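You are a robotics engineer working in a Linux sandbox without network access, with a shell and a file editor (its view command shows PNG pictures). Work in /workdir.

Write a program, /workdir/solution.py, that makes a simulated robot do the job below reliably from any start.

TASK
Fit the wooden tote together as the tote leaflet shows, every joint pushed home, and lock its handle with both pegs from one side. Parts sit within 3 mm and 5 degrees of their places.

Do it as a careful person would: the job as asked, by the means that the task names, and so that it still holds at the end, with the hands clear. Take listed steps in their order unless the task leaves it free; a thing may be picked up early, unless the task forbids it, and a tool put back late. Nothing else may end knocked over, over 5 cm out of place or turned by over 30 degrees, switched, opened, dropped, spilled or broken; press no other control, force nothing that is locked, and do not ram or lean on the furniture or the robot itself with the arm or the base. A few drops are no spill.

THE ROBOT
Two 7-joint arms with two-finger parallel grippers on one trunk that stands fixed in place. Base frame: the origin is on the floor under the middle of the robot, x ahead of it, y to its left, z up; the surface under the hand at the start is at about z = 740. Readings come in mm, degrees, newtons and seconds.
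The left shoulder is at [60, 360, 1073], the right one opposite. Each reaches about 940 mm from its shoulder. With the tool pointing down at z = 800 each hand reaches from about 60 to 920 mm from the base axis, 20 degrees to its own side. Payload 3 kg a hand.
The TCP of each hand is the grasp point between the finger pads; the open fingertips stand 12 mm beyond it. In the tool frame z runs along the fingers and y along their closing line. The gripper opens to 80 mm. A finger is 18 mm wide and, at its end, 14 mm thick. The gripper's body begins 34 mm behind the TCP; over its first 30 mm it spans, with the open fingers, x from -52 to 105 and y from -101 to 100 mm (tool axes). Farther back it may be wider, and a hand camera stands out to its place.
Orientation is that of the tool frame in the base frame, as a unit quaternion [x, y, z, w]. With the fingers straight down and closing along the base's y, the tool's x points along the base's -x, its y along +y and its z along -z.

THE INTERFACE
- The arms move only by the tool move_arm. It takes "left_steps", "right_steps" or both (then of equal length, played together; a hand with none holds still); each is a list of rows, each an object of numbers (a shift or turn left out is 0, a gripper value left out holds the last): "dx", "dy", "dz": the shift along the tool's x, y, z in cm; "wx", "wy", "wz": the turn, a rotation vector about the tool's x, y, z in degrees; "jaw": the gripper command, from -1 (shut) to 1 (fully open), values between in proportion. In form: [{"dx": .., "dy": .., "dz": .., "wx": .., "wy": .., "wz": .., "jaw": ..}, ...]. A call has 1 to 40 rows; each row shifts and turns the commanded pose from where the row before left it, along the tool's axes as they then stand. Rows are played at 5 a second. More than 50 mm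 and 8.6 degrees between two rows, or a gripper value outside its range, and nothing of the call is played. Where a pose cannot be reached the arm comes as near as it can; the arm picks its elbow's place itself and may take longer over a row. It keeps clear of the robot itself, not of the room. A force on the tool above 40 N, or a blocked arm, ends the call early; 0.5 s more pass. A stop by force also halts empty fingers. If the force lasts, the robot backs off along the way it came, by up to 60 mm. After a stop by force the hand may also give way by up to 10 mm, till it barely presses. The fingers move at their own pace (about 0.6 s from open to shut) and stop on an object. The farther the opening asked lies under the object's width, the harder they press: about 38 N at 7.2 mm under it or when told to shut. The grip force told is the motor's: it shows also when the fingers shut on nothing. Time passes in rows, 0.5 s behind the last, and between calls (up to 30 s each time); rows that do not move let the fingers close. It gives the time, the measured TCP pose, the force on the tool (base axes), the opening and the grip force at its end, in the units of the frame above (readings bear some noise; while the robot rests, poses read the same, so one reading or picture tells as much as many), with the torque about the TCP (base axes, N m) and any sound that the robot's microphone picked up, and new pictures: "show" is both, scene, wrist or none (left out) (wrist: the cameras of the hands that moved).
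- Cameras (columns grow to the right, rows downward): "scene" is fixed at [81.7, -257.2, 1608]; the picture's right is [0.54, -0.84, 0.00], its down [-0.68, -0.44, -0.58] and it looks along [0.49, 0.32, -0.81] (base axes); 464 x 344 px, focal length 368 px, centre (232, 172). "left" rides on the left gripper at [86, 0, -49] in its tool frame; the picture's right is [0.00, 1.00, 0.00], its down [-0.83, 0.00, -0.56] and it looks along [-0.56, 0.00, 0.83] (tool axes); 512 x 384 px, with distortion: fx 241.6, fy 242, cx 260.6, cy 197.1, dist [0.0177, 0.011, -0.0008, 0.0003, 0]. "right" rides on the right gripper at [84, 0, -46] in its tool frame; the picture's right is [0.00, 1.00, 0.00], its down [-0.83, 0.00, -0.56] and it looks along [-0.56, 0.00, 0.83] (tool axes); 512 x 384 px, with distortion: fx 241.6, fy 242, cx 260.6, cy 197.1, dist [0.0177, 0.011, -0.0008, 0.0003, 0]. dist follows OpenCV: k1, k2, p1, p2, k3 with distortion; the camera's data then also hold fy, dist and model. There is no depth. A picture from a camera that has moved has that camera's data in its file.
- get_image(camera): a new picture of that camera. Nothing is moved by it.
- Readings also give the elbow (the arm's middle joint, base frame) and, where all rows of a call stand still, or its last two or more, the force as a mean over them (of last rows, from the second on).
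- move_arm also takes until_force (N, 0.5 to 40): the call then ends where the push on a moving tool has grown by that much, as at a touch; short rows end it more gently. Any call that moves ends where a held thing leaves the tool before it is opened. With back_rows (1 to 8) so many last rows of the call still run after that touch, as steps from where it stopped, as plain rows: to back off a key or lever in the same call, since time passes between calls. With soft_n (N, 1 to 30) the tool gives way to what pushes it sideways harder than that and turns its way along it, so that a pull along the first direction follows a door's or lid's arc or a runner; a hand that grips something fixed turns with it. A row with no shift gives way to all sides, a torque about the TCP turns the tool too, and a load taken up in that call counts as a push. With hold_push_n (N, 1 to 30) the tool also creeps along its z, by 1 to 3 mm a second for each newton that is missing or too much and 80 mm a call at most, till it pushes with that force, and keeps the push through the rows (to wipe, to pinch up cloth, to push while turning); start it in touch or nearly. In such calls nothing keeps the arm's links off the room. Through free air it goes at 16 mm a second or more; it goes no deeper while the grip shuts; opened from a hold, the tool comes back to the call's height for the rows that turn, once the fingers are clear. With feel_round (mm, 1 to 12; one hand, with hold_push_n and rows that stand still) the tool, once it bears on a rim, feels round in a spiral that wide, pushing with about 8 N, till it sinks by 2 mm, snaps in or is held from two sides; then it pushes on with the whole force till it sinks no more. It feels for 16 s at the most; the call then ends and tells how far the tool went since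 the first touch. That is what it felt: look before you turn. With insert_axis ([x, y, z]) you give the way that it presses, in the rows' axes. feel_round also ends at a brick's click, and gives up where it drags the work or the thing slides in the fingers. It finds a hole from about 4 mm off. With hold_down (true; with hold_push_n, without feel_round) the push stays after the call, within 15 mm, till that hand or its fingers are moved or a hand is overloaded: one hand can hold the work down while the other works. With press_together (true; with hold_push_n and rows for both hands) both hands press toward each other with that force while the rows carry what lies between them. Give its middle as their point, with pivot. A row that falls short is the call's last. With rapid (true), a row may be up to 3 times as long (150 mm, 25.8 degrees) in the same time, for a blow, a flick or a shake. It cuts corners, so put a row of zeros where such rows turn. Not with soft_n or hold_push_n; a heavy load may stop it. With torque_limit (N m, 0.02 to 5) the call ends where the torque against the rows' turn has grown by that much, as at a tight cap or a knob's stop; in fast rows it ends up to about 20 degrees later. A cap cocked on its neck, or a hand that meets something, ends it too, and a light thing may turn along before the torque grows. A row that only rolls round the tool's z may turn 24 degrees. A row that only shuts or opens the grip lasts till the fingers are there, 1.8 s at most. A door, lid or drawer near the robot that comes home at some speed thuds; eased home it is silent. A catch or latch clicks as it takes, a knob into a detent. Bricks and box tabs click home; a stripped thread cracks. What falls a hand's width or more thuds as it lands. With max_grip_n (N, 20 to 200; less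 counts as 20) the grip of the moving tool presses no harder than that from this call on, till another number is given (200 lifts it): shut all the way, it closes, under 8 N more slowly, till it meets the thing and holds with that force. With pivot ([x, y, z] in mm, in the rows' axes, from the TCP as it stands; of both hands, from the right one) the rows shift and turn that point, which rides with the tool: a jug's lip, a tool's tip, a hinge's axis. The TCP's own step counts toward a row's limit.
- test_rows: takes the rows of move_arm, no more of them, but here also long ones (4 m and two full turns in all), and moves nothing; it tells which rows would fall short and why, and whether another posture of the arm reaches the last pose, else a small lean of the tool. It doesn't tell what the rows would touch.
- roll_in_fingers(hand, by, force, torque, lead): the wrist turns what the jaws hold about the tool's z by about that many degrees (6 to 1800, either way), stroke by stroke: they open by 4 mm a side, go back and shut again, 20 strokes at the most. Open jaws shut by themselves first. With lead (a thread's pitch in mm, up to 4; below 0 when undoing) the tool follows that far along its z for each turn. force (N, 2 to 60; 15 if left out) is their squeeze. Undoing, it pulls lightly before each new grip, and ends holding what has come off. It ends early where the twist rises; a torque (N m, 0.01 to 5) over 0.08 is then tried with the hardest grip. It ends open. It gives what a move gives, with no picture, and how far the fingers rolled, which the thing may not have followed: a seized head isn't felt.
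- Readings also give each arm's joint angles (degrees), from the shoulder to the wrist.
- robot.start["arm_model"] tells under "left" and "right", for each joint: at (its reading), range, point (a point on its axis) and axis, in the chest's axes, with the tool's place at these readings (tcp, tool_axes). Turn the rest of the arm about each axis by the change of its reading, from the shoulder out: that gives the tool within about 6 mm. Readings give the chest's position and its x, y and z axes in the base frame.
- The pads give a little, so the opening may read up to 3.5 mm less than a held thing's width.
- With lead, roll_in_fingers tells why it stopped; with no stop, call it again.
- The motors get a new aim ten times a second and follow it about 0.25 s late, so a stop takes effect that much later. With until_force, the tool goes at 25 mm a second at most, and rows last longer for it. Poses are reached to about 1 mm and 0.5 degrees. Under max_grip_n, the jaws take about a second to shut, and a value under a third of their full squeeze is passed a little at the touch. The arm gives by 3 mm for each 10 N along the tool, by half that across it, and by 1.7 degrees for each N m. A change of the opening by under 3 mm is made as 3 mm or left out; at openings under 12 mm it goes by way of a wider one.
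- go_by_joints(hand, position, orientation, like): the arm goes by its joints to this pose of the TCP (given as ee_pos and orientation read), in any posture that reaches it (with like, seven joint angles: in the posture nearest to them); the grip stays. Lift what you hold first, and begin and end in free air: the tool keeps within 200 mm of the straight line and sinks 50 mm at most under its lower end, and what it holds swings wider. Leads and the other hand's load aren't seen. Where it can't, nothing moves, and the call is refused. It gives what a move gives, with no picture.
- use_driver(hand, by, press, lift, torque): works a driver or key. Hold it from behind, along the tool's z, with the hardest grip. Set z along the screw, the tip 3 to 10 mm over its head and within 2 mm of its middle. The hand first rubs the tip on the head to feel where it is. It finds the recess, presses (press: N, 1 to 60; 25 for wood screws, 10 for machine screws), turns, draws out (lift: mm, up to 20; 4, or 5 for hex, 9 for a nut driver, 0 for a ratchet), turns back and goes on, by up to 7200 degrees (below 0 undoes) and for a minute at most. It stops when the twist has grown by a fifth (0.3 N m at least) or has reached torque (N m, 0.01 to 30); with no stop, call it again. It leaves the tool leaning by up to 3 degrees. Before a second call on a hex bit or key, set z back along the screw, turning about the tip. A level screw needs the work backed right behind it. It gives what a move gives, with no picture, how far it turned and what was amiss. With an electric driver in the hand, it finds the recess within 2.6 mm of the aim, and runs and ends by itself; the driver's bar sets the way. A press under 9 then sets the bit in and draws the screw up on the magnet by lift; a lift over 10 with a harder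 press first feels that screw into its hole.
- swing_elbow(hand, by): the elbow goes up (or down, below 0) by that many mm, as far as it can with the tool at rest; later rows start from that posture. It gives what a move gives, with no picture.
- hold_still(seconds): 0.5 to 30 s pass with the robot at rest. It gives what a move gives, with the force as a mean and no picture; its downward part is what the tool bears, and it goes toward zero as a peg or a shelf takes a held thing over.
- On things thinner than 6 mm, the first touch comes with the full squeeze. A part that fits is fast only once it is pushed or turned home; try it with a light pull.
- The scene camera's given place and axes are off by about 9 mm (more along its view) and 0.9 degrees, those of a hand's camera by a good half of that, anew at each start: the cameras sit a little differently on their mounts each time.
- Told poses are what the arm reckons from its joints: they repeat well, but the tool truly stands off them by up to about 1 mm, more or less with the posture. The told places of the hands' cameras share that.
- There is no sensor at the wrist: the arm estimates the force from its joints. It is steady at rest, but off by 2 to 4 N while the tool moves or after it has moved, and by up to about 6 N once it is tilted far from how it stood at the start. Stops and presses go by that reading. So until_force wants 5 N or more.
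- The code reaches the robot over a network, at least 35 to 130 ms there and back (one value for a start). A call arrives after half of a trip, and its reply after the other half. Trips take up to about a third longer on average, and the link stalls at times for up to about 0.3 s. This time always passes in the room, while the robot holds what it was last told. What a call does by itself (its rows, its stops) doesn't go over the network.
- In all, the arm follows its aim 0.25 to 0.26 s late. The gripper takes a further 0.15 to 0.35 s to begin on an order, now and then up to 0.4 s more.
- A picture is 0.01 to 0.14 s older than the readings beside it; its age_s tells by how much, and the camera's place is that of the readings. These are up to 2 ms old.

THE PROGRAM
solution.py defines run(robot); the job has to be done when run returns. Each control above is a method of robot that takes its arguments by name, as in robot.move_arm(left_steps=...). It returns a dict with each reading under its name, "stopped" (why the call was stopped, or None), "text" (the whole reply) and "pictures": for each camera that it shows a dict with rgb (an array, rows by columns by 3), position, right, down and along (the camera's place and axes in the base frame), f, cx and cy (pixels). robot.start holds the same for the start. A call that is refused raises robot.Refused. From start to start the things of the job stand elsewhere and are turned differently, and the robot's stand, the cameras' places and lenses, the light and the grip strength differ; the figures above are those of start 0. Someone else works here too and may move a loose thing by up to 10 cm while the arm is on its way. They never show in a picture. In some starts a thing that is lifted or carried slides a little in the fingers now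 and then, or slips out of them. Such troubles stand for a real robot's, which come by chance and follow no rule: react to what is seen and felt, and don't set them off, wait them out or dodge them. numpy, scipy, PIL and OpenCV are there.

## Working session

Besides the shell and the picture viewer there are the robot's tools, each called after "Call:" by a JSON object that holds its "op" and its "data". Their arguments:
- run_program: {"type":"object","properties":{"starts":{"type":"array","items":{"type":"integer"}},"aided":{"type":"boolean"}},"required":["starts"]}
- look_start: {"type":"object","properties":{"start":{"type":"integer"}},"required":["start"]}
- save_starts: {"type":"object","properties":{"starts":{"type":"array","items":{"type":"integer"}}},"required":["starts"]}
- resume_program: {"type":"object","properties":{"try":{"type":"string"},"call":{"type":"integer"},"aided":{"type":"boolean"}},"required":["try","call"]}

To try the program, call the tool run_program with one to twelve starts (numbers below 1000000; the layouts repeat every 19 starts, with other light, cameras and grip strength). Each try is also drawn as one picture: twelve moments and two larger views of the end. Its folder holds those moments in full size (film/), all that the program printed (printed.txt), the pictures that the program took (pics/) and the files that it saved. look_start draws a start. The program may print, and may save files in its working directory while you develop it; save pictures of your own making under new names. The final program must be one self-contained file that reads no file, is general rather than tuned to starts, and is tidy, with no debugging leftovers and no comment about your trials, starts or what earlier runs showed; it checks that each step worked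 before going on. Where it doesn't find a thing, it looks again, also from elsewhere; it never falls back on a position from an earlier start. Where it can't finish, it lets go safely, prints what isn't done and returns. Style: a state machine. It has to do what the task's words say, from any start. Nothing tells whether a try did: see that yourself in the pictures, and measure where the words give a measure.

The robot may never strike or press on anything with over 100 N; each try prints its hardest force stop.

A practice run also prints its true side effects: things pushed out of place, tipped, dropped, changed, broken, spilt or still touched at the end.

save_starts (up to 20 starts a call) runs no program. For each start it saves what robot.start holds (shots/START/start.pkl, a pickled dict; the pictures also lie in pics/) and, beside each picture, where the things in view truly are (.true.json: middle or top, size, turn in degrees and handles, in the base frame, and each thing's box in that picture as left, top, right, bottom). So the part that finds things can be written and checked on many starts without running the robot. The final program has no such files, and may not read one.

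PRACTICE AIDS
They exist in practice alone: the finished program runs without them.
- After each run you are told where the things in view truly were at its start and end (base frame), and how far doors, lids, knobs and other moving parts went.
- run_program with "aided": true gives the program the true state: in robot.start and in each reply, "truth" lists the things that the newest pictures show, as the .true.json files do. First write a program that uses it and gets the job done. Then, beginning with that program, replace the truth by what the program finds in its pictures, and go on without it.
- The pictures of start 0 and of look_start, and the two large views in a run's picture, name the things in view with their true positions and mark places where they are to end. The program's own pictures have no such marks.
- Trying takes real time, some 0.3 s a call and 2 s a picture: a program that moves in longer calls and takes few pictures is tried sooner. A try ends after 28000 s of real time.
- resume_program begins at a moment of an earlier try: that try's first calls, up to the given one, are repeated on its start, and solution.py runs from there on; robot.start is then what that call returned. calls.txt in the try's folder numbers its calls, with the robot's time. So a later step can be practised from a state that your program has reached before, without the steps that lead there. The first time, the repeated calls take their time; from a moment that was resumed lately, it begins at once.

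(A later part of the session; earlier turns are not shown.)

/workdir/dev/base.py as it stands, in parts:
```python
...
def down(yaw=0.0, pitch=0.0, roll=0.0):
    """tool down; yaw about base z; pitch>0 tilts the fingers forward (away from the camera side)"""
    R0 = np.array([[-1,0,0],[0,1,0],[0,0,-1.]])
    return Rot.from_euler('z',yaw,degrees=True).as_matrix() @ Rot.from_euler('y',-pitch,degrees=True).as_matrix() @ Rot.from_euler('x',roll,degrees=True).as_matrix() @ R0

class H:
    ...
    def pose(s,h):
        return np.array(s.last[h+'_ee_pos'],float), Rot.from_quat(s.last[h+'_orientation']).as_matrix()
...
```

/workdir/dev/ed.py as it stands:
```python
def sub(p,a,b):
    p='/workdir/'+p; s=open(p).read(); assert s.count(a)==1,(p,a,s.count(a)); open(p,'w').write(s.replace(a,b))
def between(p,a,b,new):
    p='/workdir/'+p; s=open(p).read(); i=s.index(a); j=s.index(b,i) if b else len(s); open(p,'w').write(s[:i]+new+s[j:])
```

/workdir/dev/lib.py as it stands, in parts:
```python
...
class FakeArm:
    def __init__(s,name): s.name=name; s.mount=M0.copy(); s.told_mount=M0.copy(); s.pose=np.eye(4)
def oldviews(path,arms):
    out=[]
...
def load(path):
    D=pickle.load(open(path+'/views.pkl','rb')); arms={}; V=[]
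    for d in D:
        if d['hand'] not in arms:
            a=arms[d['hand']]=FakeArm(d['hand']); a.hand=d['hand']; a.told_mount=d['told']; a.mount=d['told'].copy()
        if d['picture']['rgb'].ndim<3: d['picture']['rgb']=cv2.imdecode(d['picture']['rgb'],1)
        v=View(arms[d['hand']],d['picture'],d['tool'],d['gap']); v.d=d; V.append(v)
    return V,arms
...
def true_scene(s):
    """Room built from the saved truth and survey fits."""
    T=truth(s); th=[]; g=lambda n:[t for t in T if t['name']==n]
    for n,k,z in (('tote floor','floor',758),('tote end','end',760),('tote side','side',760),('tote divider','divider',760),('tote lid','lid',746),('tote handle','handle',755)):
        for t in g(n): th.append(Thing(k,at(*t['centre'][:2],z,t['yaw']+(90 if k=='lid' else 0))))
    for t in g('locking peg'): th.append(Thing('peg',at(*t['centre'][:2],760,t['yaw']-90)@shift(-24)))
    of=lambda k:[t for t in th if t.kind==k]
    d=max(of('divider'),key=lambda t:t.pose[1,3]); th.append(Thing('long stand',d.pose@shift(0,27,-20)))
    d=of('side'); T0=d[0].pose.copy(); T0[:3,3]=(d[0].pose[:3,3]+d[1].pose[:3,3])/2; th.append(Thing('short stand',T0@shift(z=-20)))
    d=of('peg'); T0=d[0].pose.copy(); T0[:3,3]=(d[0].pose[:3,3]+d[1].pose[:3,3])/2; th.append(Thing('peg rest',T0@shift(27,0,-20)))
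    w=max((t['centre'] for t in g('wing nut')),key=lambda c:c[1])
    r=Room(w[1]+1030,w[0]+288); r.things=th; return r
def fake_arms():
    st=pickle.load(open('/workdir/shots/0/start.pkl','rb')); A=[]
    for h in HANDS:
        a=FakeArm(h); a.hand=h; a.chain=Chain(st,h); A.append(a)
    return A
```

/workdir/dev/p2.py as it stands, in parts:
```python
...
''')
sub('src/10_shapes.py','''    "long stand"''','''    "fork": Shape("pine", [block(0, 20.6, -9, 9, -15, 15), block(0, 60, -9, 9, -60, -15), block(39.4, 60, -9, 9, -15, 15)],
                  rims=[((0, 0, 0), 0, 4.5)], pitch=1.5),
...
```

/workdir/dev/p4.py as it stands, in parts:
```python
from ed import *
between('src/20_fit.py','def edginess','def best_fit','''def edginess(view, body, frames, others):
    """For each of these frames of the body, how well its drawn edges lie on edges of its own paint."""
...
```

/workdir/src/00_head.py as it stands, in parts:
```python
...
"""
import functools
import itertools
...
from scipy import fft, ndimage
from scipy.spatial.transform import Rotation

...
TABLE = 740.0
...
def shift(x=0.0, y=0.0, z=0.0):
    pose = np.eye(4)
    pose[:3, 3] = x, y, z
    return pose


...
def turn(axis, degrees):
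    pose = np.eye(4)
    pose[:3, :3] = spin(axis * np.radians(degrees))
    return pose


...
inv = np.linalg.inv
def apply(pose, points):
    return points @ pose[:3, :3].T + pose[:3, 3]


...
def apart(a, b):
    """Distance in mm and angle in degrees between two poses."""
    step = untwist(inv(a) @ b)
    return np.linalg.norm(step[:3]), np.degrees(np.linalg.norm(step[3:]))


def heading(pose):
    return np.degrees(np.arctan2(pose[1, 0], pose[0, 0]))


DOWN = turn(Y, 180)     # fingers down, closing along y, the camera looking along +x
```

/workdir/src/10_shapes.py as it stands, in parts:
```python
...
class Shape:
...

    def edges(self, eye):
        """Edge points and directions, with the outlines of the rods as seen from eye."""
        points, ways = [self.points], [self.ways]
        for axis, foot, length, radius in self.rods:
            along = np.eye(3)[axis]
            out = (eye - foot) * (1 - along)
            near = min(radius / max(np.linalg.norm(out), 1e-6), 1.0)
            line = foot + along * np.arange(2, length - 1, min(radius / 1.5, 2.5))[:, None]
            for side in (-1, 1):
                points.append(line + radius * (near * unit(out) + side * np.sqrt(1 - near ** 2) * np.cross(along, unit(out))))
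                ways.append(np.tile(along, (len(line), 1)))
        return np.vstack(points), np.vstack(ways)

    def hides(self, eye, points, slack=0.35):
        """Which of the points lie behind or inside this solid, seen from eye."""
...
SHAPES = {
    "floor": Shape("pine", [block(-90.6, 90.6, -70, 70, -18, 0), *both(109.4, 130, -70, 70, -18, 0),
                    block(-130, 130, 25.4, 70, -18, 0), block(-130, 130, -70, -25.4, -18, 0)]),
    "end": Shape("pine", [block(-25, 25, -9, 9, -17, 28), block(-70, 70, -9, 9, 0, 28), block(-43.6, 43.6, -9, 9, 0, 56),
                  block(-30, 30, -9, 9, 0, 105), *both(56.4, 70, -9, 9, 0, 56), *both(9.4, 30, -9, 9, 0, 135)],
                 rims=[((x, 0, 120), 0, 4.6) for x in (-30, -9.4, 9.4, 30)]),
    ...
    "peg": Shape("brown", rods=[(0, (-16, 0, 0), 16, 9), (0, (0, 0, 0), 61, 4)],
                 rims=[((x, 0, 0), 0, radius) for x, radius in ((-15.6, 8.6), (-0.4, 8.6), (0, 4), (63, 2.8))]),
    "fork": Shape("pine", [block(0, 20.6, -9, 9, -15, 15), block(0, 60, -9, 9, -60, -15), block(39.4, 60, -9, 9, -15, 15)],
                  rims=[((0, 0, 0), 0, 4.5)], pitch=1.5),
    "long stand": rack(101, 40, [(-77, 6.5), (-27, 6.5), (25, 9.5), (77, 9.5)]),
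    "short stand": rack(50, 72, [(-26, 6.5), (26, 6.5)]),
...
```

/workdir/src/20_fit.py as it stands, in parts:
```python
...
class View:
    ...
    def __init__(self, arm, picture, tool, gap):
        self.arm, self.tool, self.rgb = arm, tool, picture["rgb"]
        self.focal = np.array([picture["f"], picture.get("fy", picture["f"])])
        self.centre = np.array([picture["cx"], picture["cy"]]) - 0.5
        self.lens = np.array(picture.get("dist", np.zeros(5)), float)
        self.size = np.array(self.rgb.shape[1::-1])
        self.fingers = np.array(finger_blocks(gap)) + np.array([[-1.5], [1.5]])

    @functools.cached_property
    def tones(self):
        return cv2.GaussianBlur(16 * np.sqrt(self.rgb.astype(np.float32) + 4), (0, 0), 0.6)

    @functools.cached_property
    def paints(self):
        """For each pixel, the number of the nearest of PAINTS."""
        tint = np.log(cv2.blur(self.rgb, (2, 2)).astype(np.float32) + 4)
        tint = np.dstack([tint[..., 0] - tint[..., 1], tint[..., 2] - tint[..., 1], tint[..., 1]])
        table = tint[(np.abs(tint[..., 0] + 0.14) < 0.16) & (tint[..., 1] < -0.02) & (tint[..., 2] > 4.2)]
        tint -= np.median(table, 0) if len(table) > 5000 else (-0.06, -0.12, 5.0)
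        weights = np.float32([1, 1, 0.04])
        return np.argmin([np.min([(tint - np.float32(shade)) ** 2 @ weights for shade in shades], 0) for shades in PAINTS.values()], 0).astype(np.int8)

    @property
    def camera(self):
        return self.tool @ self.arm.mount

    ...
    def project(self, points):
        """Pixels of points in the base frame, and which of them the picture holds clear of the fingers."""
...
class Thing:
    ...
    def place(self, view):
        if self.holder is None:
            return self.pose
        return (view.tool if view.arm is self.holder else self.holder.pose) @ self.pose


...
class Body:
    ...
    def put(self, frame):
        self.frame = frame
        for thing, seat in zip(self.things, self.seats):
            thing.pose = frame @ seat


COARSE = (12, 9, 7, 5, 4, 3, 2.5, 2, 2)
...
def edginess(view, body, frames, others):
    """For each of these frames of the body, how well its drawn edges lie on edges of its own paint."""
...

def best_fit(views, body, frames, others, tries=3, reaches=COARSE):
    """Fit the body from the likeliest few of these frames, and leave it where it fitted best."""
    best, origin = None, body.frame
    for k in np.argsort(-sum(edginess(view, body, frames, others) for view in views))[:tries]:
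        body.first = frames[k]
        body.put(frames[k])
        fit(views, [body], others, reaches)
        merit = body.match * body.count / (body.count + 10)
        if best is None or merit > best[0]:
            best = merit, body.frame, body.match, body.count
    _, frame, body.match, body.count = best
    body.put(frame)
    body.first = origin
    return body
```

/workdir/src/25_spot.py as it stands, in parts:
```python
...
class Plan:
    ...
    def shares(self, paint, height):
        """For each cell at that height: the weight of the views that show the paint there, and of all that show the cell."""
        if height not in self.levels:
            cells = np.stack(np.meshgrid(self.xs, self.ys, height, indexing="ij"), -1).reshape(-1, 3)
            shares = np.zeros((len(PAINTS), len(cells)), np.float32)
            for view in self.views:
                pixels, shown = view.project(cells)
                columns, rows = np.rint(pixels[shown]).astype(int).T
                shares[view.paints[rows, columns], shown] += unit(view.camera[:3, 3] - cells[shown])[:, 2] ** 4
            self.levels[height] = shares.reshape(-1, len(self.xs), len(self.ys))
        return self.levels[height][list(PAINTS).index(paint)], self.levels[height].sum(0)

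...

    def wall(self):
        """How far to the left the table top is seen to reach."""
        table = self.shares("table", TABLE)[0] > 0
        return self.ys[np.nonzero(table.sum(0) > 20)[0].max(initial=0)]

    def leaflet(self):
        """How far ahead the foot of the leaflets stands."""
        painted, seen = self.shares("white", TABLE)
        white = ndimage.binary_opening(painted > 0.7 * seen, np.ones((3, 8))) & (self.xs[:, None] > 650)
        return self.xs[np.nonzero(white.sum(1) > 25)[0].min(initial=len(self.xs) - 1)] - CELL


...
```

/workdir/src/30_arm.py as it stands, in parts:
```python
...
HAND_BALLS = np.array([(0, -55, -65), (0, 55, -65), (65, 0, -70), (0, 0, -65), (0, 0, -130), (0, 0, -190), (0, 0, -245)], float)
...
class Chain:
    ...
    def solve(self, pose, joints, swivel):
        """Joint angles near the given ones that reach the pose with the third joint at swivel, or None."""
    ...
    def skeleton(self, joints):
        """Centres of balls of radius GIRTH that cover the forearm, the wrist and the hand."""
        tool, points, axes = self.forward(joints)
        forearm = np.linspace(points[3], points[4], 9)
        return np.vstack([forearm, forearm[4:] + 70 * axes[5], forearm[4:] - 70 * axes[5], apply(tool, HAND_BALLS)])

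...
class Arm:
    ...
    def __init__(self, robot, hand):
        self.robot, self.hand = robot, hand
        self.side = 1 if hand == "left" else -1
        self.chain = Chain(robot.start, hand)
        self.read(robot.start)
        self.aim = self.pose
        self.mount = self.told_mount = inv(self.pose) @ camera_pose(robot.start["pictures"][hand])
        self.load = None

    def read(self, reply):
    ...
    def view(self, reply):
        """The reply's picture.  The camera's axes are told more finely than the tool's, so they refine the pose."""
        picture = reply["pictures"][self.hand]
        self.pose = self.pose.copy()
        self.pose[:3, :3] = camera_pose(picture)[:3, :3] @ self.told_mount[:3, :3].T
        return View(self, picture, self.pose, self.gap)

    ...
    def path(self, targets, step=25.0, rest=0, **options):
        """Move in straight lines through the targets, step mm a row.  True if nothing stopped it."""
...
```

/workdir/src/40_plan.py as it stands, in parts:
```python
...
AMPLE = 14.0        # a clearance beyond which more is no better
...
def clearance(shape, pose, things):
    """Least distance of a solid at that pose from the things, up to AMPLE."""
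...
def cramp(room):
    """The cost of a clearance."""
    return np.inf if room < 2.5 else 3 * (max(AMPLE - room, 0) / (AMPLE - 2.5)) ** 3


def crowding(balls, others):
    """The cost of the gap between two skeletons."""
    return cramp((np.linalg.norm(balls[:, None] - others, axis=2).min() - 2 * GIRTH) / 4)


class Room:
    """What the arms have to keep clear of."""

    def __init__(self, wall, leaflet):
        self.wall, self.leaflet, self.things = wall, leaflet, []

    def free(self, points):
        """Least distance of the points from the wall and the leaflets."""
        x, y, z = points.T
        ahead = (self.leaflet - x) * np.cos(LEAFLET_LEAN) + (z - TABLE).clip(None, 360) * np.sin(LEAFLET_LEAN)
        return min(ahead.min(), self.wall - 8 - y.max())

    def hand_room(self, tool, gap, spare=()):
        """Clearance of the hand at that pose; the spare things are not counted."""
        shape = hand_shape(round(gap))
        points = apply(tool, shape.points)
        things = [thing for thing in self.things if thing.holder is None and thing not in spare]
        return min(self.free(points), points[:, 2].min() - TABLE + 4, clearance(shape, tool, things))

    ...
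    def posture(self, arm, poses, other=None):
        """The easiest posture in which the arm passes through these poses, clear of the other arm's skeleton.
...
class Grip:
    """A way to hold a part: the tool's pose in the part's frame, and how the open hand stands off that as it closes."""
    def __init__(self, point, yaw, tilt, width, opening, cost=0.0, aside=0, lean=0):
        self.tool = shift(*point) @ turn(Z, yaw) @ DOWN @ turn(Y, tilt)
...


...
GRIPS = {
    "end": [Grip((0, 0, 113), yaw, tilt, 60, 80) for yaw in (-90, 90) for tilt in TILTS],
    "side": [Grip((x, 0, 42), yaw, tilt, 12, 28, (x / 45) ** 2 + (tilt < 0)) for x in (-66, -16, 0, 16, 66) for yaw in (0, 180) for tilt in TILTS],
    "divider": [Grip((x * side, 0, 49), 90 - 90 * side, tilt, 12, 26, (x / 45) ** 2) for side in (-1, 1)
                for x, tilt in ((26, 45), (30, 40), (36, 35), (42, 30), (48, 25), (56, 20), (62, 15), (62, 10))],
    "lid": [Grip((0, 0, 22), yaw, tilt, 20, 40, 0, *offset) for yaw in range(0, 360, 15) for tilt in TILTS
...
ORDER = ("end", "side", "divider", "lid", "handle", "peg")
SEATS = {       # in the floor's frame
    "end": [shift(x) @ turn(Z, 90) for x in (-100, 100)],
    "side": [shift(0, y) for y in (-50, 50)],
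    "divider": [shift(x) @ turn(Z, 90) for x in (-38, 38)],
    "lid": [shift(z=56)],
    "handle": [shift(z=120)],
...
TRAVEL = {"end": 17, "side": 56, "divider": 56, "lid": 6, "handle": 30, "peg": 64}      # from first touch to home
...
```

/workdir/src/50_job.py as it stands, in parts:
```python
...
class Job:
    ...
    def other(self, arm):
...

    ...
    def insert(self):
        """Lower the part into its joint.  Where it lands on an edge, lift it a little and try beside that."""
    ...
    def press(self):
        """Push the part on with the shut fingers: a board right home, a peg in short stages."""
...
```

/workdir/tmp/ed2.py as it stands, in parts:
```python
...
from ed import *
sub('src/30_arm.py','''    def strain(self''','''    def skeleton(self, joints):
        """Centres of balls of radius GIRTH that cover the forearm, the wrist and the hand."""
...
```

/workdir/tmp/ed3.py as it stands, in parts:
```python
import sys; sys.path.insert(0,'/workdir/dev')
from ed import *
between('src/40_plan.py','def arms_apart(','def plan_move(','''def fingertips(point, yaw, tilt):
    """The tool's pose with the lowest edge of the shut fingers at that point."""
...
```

View /workdir/tmp/m.png

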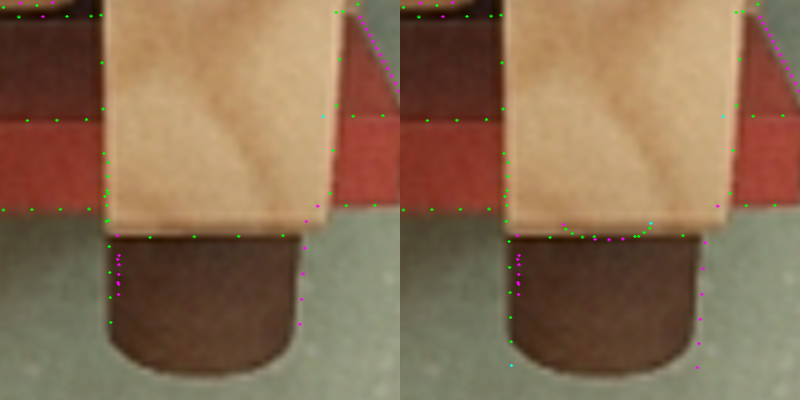

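```bash
cd /workdir; cat > tmp/ed4.py <<'E'
import sys; sys.path.insert(0,'/workdir/dev')
from ed import *
sub('src/10_shapes.py','((-15.6, 8.6), (-0.4, 8.6), (0, 4), (63, 2.8))','((-15.7, 8.7), (-0.3, 8.7), (0, 4), (63, 2.8))')
between('src/10_shapes.py','    "fork": Shape','    "long stand"','')
sub('src/00_head.py','''DOWN = turn''','''def slant(pose):
    """How many degrees a pose's z leans from upright."""
    return np.degrees(np.arccos(pose[2, 2].clip(-1, 1)))


def footing(pose):
    """The level frame on the table under a pose."""
    return shift(*pose[:2, 3], TABLE) @ turn(Z, heading(pose))


DOWN = turn''')
# fit
sub('src/20_fit.py','''        self.size = np.array(self.rgb.shape[1::-1])
''','''        self.size, self.load = np.array(self.rgb.shape[1::-1]), arm.load
''')
sub('src/20_fit.py','''def best_fit(views, body, frames, others, tries=3, reaches=COARSE):''','''def best_fit(views, body, frames, others, tries=3, reaches=COARSE):''')
sub('src/20_fit.py','''    for k in np.argsort(-sum(edginess(view, body, frames, others) for view in views))[:tries]:
        body.first = frames[k]
        body.put(frames[k])
''','''    if len(frames) > tries:
        frames = [frames[k] for k in np.argsort(-sum(edginess(view, body, frames, others) for view in views))[:tries]]
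    for frame in frames:
        body.first = frame
        body.put(frame)
''')
sub('src/25_spot.py','''                pixels, shown = view.project(cells)
''','''                pixels, shown = view.project(cells)
                if view.load:
                    back = inv(view.load.place(view))
                    shown &= ~view.load.shape.hides(apply(back, view.camera[:3, 3]), apply(back, cells), -2)
''')
sub('src/25_spot.py','''    def wall(self):''','''    def bare(self):
        """The middles of the cells where the bare table is seen."""
        cells = np.stack(np.meshgrid(self.xs, self.ys, indexing="ij"), -1)
        return cells[ndimage.binary_opening(self.shares("table", TABLE)[0] > 0)]

    def wall(self):''')
sub('src/30_arm.py','''        self.read(robot.start)
        self.aim = self.pose''','''        self.read(robot.start)
        self.aim = self.pose''')
sub('src/00_head.py','from scipy.spatial.transform','from scipy.spatial import cKDTree\nfrom scipy.spatial.transform')
sub('src/40_plan.py','''    def __init__(self, wall, leaflet):
        self.wall, self.leaflet, self.things = wall, leaflet, []
''','''    def __init__(self, things):
        self.things = things
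        self.wall, self.leaflet, self.bare = 540, 820, None

    def measure(self, plan):
        """Take the wall, the leaflets and the bare table top from the views."""
        self.wall, self.leaflet = plan.wall(), plan.leaflet()
        covered = [apply(thing.pose, thing.shape.grid)[:, :2] for thing in self.things]
        self.bare = cKDTree(np.vstack([plan.bare(), *covered]))

    def copy(self):
        room = copy.copy(self)
        room.things = [copy.copy(thing) for thing in self.things]
        return room

    def table_room(self, thing, pose):
        """Clearance of a thing that rests at that pose; there is none off the table or on something unknown."""
        if self.bare.query(apply(pose, thing.shape.grid)[:, :2])[0].max() > 12:
            return 0
        others = [other for other in self.things if other is not thing and other.holder is None]
        return min(self.free(apply(pose, thing.shape.points)), clearance(thing.shape, pose, others))
''')
sub('src/00_head.py','import functools','import copy\nimport functools')
sub('src/10_shapes.py','''    def edges(self, eye):''','''    @functools.cached_property
    def grid(self):
        """Points some 8 mm apart through the box round the solid."""
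        lines = [np.linspace(low, high, int((high - low) / 8) + 2) for low, high in self.bounds.T]
        return np.stack(np.meshgrid(*lines), -1).reshape(-1, 3)

    def edges(self, eye):''')
between('src/40_plan.py','LEADS =',None,'''LEADS = {"end": -17 * Z, "side": 14 * Z, "divider": 14 * Z, "lid": -6 * Z, "handle": -15 * Z, "peg": 64 * X}   # what goes in first
TOPS = {"floor": (0, 0, 0), "end": (0, 20, 135), "side": (0, 0, 56), "divider": (0, 0, 56), "lid": (0, 0, 27), "handle": (0, 0, 15)}
NO_WAY = 100.0      # the cost of what can't be done


def joint_axes(kind):
    """Two ways aside and the way out of a joint, in its seat's frame."""
    return np.array([Z, Y, -X]).T if kind == "peg" else np.eye(3)


def short_of(kind, seat, distance):
    """A part's pose that far short of its seat."""
    return seat @ shift(*distance * joint_axes(kind)[:, 2])


def shortfall(kind, pose, seat):
    """How far the outer of a part's two ends stands from home along its way in."""
    ends = SHAPES[kind].bounds * X
    return ((apply(inv(seat) @ pose, ends) - ends) @ joint_axes(kind)[:, 2]).max()


def open_seats(tote, kind):
    """The free seats for that kind, in the floor's frame.  The second peg goes in from the side of the first."""
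    taken = [inv(tote[0].pose) @ thing.pose for thing in tote if thing.kind == kind]
    seats = [seat for seat in SEATS[kind] if all(apart(seat, pose)[0] > 65 for pose in taken)]
    return [seat for seat in seats if kind != "peg" or all(seat[1, 3] * pose[1, 3] > 0 for pose in taken)]


def fingertips(point, yaw, tilt):
    """The tool's pose with the lowest edge of the shut fingers at that point."""
    return Grip(point, yaw, tilt, 0, 0).tool @ shift(9 * np.sign(tilt), 0, -12)


def stroke(arm, joints, tool, seat):
    """The arm's skeleton at both ends of a peg's way in; tool is the tool's pose in the peg's frame."""
    ends = [arm.chain.solve(short_of("peg", seat, distance) @ tool, joints, joints[2]) for distance in (0, TRAVEL["peg"] + 6)]
    return np.vstack([arm.chain.skeleton(end) for end in (joints, *ends) if end is not None])


def plan_hold(room, arm, floor, seat, worker):
    """How the arm can best hold the tote down at its other end while a peg goes into the seat.

    worker is the skeleton of the arm that pushes the peg.  It gives the cost, the tool's pose and the joints.
    """
    best, end = (np.inf, None, None), -apply(inv(floor), seat[:3, 3])[0]
    for tilt, yaw in itertools.product((0, -20, 20, -40, 40, -60, 60), range(0, 360, 30)):
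        tool = floor @ fingertips((end, 0, 135), yaw, tilt)
        cost = (tilt / 45) ** 2 + crowding(apply(tool, HAND_BALLS), worker)
        if cost < best[0] and (cost := cost + cramp(room.hand_room(shift(z=AMPLE) @ tool, 0))) < best[0]:
            strain, joints = room.posture(arm, [shift(z=60) @ tool, tool], worker)
            best = min(best, (cost + strain, tool, joints), key=lambda hold: hold[0])
    return best


def hold_costs(room, arms, floor, seat):
    """For each arm that could push a peg into the seat, what it costs the other to hold the tote down."""
    costs, tool = {}, min(GRIPS["peg"], key=lambda grip: grip.cost).tool
    for arm, helper in (arms, arms[::-1]):
        _, joints = room.posture(arm, [short_of("peg", seat, TRAVEL["peg"]) @ tool, seat @ tool])
        if joints is not None:
            costs[arm] = plan_hold(room, helper, floor, seat, stroke(arm, joints, tool, seat))[0]
    return costs


def plan_move(room, arms, part, seat):
    """The cheapest way to bring the part to the seat; arms tells which may do it, and at what extra cost.

    It is (cost, arm, grip, the seat as the part will stand, how far above that it has to be let go).
    """
    kind, holder, best = part.kind, part.holder, (NO_WAY,)
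    seats = [seat @ turn(Z, flip) for flip in ((0,) if kind == "peg" else (0, 180))]
    for grip in [holder.grip] if holder else sorted(GRIPS[kind], key=lambda grip: grip.cost):
        if grip.cost > best[0]:
            break
        pick = 0 if holder else grip.cost + cramp(room.hand_room(part.pose @ grip.onset, grip.opening, [part]))
        tool = inv(part.pose) if holder else grip.tool
        puts = [(*min((pick + short / 7 + cramp(room.hand_room(shift(z=short) @ seat @ tool, grip.width + 8, [part]) + 3 * (kind == "peg")), short)
                      for short in ((10, 14, 18, 23) if kind == "divider" else (0,))), seat) for seat in seats if pick < best[0]]
        for arm, extra in arms.items():
            if holder not in (None, arm) or all(put[0] + extra >= best[0] for put in puts):
                continue
            extra += 0 if holder else room.posture(arm, [shift(z=up) @ part.pose @ grip.onset for up in (0, 90)])[0]
            for cost, short, seat in puts:
                if cost + extra < best[0]:
                    way = [pose @ tool for pose in (seat, shift(z=40) @ short_of(kind, seat, TRAVEL[kind]))]
                    best = min(best, (cost + extra + room.posture(arm, way)[0], arm, grip, seat, short), key=lambda move: move[0])
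    return best


def plan_step(room, arms, tote, kind):
    """Share the open seats among the loose parts of that kind.  Gives (part, seat, move) for each, the next one first."""
    floor, parts = tote[0].pose, [thing for thing in room.things if thing.kind == kind and thing not in tote]
    seats, moves = open_seats(tote, kind), {}
    for s, seat in enumerate(seats):
        extras = hold_costs(room, arms, floor, floor @ seat) if kind == "peg" else dict.fromkeys(arms, 0)
        moves.update({(part, s): plan_move(room, extras, part, floor @ seat) for part in parts})
    shares = [[(part, floor @ seats[s], moves[part, s]) for part, s in zip(parts, order)]
              for order in itertools.permutations(range(len(seats)), len(parts))
              if kind != "peg" or len({seats[s][1, 3] for s in order}) == 1]
    best = min(shares, key=lambda steps: sum(move[0] for _, _, move in steps))
    return sorted(best, key=lambda step: (step[0].holder is None, step[2][0]))


def rehearse(room, arms, way, kinds):
    """The worst cost of a move for each of these kinds, if the job were done with the floor shifted by way."""
    room, costs = room.copy(), {}
    tote = room.things[:1]
    tote[0].pose = shift(*way) @ tote[0].pose
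    for kind in ORDER:
        if kind in kinds:
            costs[kind] = max(move[0] for _, _, move in plan_step(room, arms, tote, kind))
        for part, seat in zip([thing for thing in room.things if thing.kind == kind], SEATS[kind]):
            part.pose = tote[0].pose @ seat
            tote.append(part)
    return costs


def plan_press(room, arms, part, poses):
    """The easiest way to bear on a part with shut fingers at these poses of it; the first of the arms is preferred.

    It gives the cost, the arm, the tool's pose in the part's frame and the joints at the last pose.
    """
    best = (np.inf,)
    for tilt, yaw in itertools.product((0, 15, -15, 30), (180,) if part.kind == "peg" else (0, 90, 180, 270)):
        if part.kind == "peg":
            tool = Grip((-16, 0, -5), yaw, tilt, 0, 0).tool @ shift(-9, 0, -12)
        else:
            tool = fingertips(TOPS[part.kind], yaw, tilt)
        cost = (tilt / 20) ** 2 + cramp(min(room.hand_room(pose @ tool, 0, [part]) for pose in poses) + 3)
        for arm in arms if cost < best[0] else ():
            strain, joints = room.posture(arm, [poses[0] @ tool, shift(z=70) @ poses[-1] @ tool])
            best = min(best, (cost + strain + 4 * arms.index(arm), arm, tool, joints), key=lambda press: press[0])
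    return best


def drag_ways(room, arms, thing):
    """The shifts by which a thing on the table can be dragged, the short ones first."""
    here = min(room.table_room(thing, thing.pose), 6)
    for distance, angle in itertools.product((25, 40, 60, 90), np.arange(12) * np.pi / 6):
        way = distance * np.array([np.cos(angle), np.sin(angle), 0])
        rooms = [room.table_room(thing, shift(*share * way) @ thing.pose) for share in (0.25, 0.5, 0.75, 1)]
        if min(rooms) > here - 0.5 and rooms[-1] > 6 and plan_press(room, arms, thing, [shift(*way) @ thing.pose, thing.pose])[0] < NO_WAY:
            yield way
''')
sub('src/40_plan.py','"end": (0, 20, 135)','"end": (20, 0, 135)')
sub('dev/lib.py',"r=Room(w[1]+1030,w[0]+288); r.things=th; return r","r=Room(th); r.wall,r.leaflet=w[1]+1030,w[0]+288\n    r.bare=cKDTree(np.stack(np.meshgrid(np.arange(340,r.leaflet,4),np.arange(-300,r.wall,4)),-1).reshape(-1,2)); return r")
sub('dev/lib.py',"s.pose=np.eye(4)\n","s.pose=np.eye(4); s.load=None\n")
E
python tmp/ed4.py; cd dev; cat > t5.py <<'E'
from lib import *
A=fake_arms()
for s in map(int,sys.argv[1:]):
    r=true_scene(s); t0=time.time()
    c=rehearse(r,A,np.zeros(3),ORDER); print(s,np.round(list(c.values()),1),f'{time.time()-t0:.0f}s',flush=True)
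    hard=[k for k in c if c[k]>11]
    if hard:
        for w in drag_ways(r,A,r.things[0]):
            if np.linalg.norm(w)>65: break
            print('    ',w.round(),{k:round(float(x),1) for k,x in rehearse(r,A,w,hard).items()},f'{time.time()-t0:.0f}s')
E
(python t5.py 0 1 2 3 4 5 6 7 8 9 10 > ../tmp/a.txt &  python t5.py 11 12 13 14 15 16 17 18 > ../tmp/b.txt; wait); cat ../tmp/a.txt ../tmp/b.txt
```

```text
0 [0.4 1.5 6.8 0.  1.9 4.4] 7s
1 [  0.4   1.5   7.2   0.    7.2 100. ] 7s
     [25.  0.  0.] {'peg': 3.9} 10s
     [22. 12.  0.] {'peg': 4.1} 14s
     [13. 22.  0.] {'peg': 4.1} 17s
     [ 0. 25.  0.] {'peg': 4.2} 20s
     [-12.  22.   0.] {'peg': 4.1} 24s
     [-22.  12.   0.] {'peg': 5.2} 27s
     [-25.   0.   0.] {'peg': 100.0} 31s
     [-22. -12.   0.] {'peg': 100.0} 34s
     [-13. -22.   0.] {'peg': 100.0} 37s
     [ -0. -25.   0.] {'peg': 100.0} 40s
     [ 13. -22.   0.] {'peg': 100.0} 44s
     [ 22. -13.   0.] {'peg': 100.0} 47s
     [40.  0.  0.] {'peg': 4.0} 50s
     [35. 20.  0.] {'peg': 4.3} 53s
     [20. 35.  0.] {'peg': 4.5} 56s
     [ 0. 40.  0.] {'peg': 4.4} 59s
     [-20.  35.   0.] {'peg': 4.3} 62s
     [-35.  20.   0.] {'peg': 5.2} 66s
     [-40.   0.   0.] {'peg': 100.0} 69s
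     [-35. -20.   0.] {'peg': 100.0} 72s
     [-20. -35.   0.] {'peg': 100.0} 76s
     [ -0. -40.   0.] {'peg': 100.0} 79s
     [ 20. -35.   0.] {'peg': 100.0} 83s
     [ 35. -20.   0.] {'peg': 5.2} 87s
     [30. 52.  0.] {'peg': 4.7} 90s
     [ 0. 60.  0.] {'peg': 4.8} 93s
     [-30.  52.   0.] {'peg': 4.5} 96s
     [-52.  30.   0.] {'peg': 5.2} 99s
     [-60.   0.   0.] {'peg': 100.0} 102s
     [-52. -30.   0.] {'peg': 100.0} 106s
     [ 30. -52.   0.] {'peg': 100.0} 109s
     [ 52. -30.   0.] {'peg': 3.9} 113s
2 [0.8 1.5 7.2 0.  1.5 6.5] 6s
3 [0.6 1.8 7.  0.  3.7 2.9] 7s
4 [0.3 1.5 7.1 0.  8.1 3.2] 6s
5 [1.9 1.5 6.8 0.  6.  5.6] 6s
6 [0.  1.5 7.1 0.  3.8 2.4] 6s
7 [0.3 1.4 7.1 0.  3.3 3.1] 6s
8 [0.9 1.5 9.2 0.  3.5 5.5] 8s
9 [  0.2   1.5   7.    0.    2.6 100. ] 7s
     [25.  0.  0.] {'peg': 100.0} 10s
     [22. 12.  0.] {'peg': 6.8} 14s
     [13. 22.  0.] {'peg': 6.8} 17s
     [ 0. 25.  0.] {'peg': 7.1} 21s
     [-12.  22.   0.] {'peg': 100.0} 24s
     [-22.  12.   0.] {'peg': 100.0} 28s
     [-25.   0.   0.] {'peg': 100.0} 31s
     [-22. -12.   0.] {'peg': 100.0} 34s
     [-13. -22.   0.] {'peg': 100.0} 37s
     [ -0. -25.   0.] {'peg': 100.0} 40s
     [ 13. -22.   0.] {'peg': 100.0} 43s
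     [ 22. -13.   0.] {'peg': 100.0} 46s
     [40.  0.  0.] {'peg': 6.6} 50s
     [35. 20.  0.] {'peg': 5.9} 54s
     [20. 35.  0.] {'peg': 5.9} 58s
     [ 0. 40.  0.] {'peg': 6.5} 62s
     [-20.  35.   0.] {'peg': 100.0} 65s
     [-20. -35.   0.] {'peg': 100.0} 68s
     [ -0. -40.   0.] {'peg': 100.0} 71s
     [ 20. -35.   0.] {'peg': 100.0} 74s
     [ 35. -20.   0.] {'peg': 100.0} 78s
     [52. 30.  0.] {'peg': 6.2} 82s
     [30. 52.  0.] {'peg': 5.6} 86s
     [ 0. 60.  0.] {'peg': 6.1} 89s
     [-30.  52.   0.] {'peg': 7.4} 93s
     [-30. -52.   0.] {'peg': 100.0} 96s
     [ -0. -60.   0.] {'peg': 100.0} 99s
     [ 30. -52.   0.] {'peg': 100.0} 102s
     [ 52. -30.   0.] {'peg': 100.0} 105s
10 [0.2 1.5 9.4 0.  0.  9.1] 6s
11 [2.1 1.5 7.  0.7 0.  2.4] 5s
12 [0.3 1.6 7.  0.  4.9 2.7] 6s
13 [0.8 1.4 7.  0.  3.7 7.7] 7s
14 [  0.    1.5   7.2   0.  100.    6.1] 7s
     [22. 12.  0.] {'handle': 100.0} 8s
     [13. 22.  0.] {'handle': 100.0} 8s
     [ 0. 25.  0.] {'handle': 100.0} 9s
     [-12.  22.   0.] {'handle': 100.0} 9s
     [-22.  12.   0.] {'handle': 100.0} 10s
     [-25.   0.   0.] {'handle': 100.0} 10s
     [-22. -12.   0.] {'handle': 100.0} 11s
     [-13. -22.   0.] {'handle': 100.0} 11s
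     [ -0. -25.   0.] {'handle': 100.0} 12s
     [35. 20.  0.] {'handle': 100.0} 12s
     [20. 35.  0.] {'handle': 100.0} 13s
     [ 0. 40.  0.] {'handle': 100.0} 13s
     [-20.  35.   0.] {'handle': 100.0} 14s
     [-35.  20.   0.] {'handle': 100.0} 14s
     [-40.   0.   0.] {'handle': 100.0} 15s
     [-35. -20.   0.] {'handle': 100.0} 15s
     [-20. -35.   0.] {'handle': 100.0} 16s
     [52. 30.  0.] {'handle': 100.0} 16s
     [30. 52.  0.] {'handle': 100.0} 17s
     [ 0. 60.  0.] {'handle': 100.0} 17s
     [-30.  52.   0.] {'handle': 100.0} 18s
     [-52.  30.   0.] {'handle': 100.0} 18s
     [-52. -30.   0.] {'handle': 100.0} 19s
     [-30. -52.   0.] {'handle': 100.0} 19s
15 [  0.  100.    7.1 100.    0.    2.6] 9s
     [-22.  12.   0.] {'side': 100.0, 'lid': 1.2} 13s
     [-25.   0.   0.] {'side': 100.0, 'lid': 0.8} 16s
     [-22. -12.   0.] {'side': 100.0, 'lid': 0.8} 19s
     [-13. -22.   0.] {'side': 100.0, 'lid': 0.8} 23s
     [-35.  20.   0.] {'side': 100.0, 'lid': 0.8} 26s
     [-40.   0.   0.] {'side': 100.0, 'lid': 0.8} 30s
     [-35. -20.   0.] {'side': 100.0, 'lid': 0.8} 33s
     [-20. -35.   0.] {'side': 100.0, 'lid': 0.8} 36s
     [-60.   0.   0.] {'side': 100.0, 'lid': 0.8} 40s
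     [-52. -30.   0.] {'side': 7.8, 'lid': 0.8} 43s
     [-30. -52.   0.] {'side': 19.4, 'lid': 0.8} 47s
16 [0.2 2.3 7.1 0.  2.2 7.5] 8s
17 [  0.    1.5   7.    0.    4.4 100. ] 6s
     [25.  0.  0.] {'peg': 3.9} 9s
     [22. 12.  0.] {'peg': 2.8} 11s
     [-22.  12.   0.] {'peg': 100.0} 14s
     [-25.   0.   0.] {'peg': 100.0} 16s
     [-22. -12.   0.] {'peg': 100.0} 19s
     [-13. -22.   0.] {'peg': 100.0} 21s
     [ -0. -25.   0.] {'peg': 7.2} 24s
     [ 13. -22.   0.] {'peg': 4.6} 26s
     [ 22. -13.   0.] {'peg': 4.6} 29s
     [40.  0.  0.] {'peg': 2.7} 31s
     [-35.  20.   0.] {'peg': 100.0} 33s
     [-40.   0.   0.] {'peg': 100.0} 36s
     [-35. -20.   0.] {'peg': 100.0} 39s
     [-20. -35.   0.] {'peg': 100.0} 41s
     [ -0. -40.   0.] {'peg': 7.1} 44s
     [ 20. -35.   0.] {'peg': 3.3} 46s
     [ 35. -20.   0.] {'peg': 3.3} 49s
     [60.  0.  0.] {'peg': 2.7} 51s
     [-52.  30.   0.] {'peg': 2.8} 54s
     [-60.   0.   0.] {'peg': 100.0} 56s
     [-52. -30.   0.] {'peg': 100.0} 59s
     [ -0. -60.   0.] {'peg': 100.0} 62s
     [ 30. -52.   0.] {'peg': 2.7} 64s
     [ 52. -30.   0.] {'peg': 2.7} 66s
18 [0.  1.5 7.  0.  3.3 5.1] 6s
```

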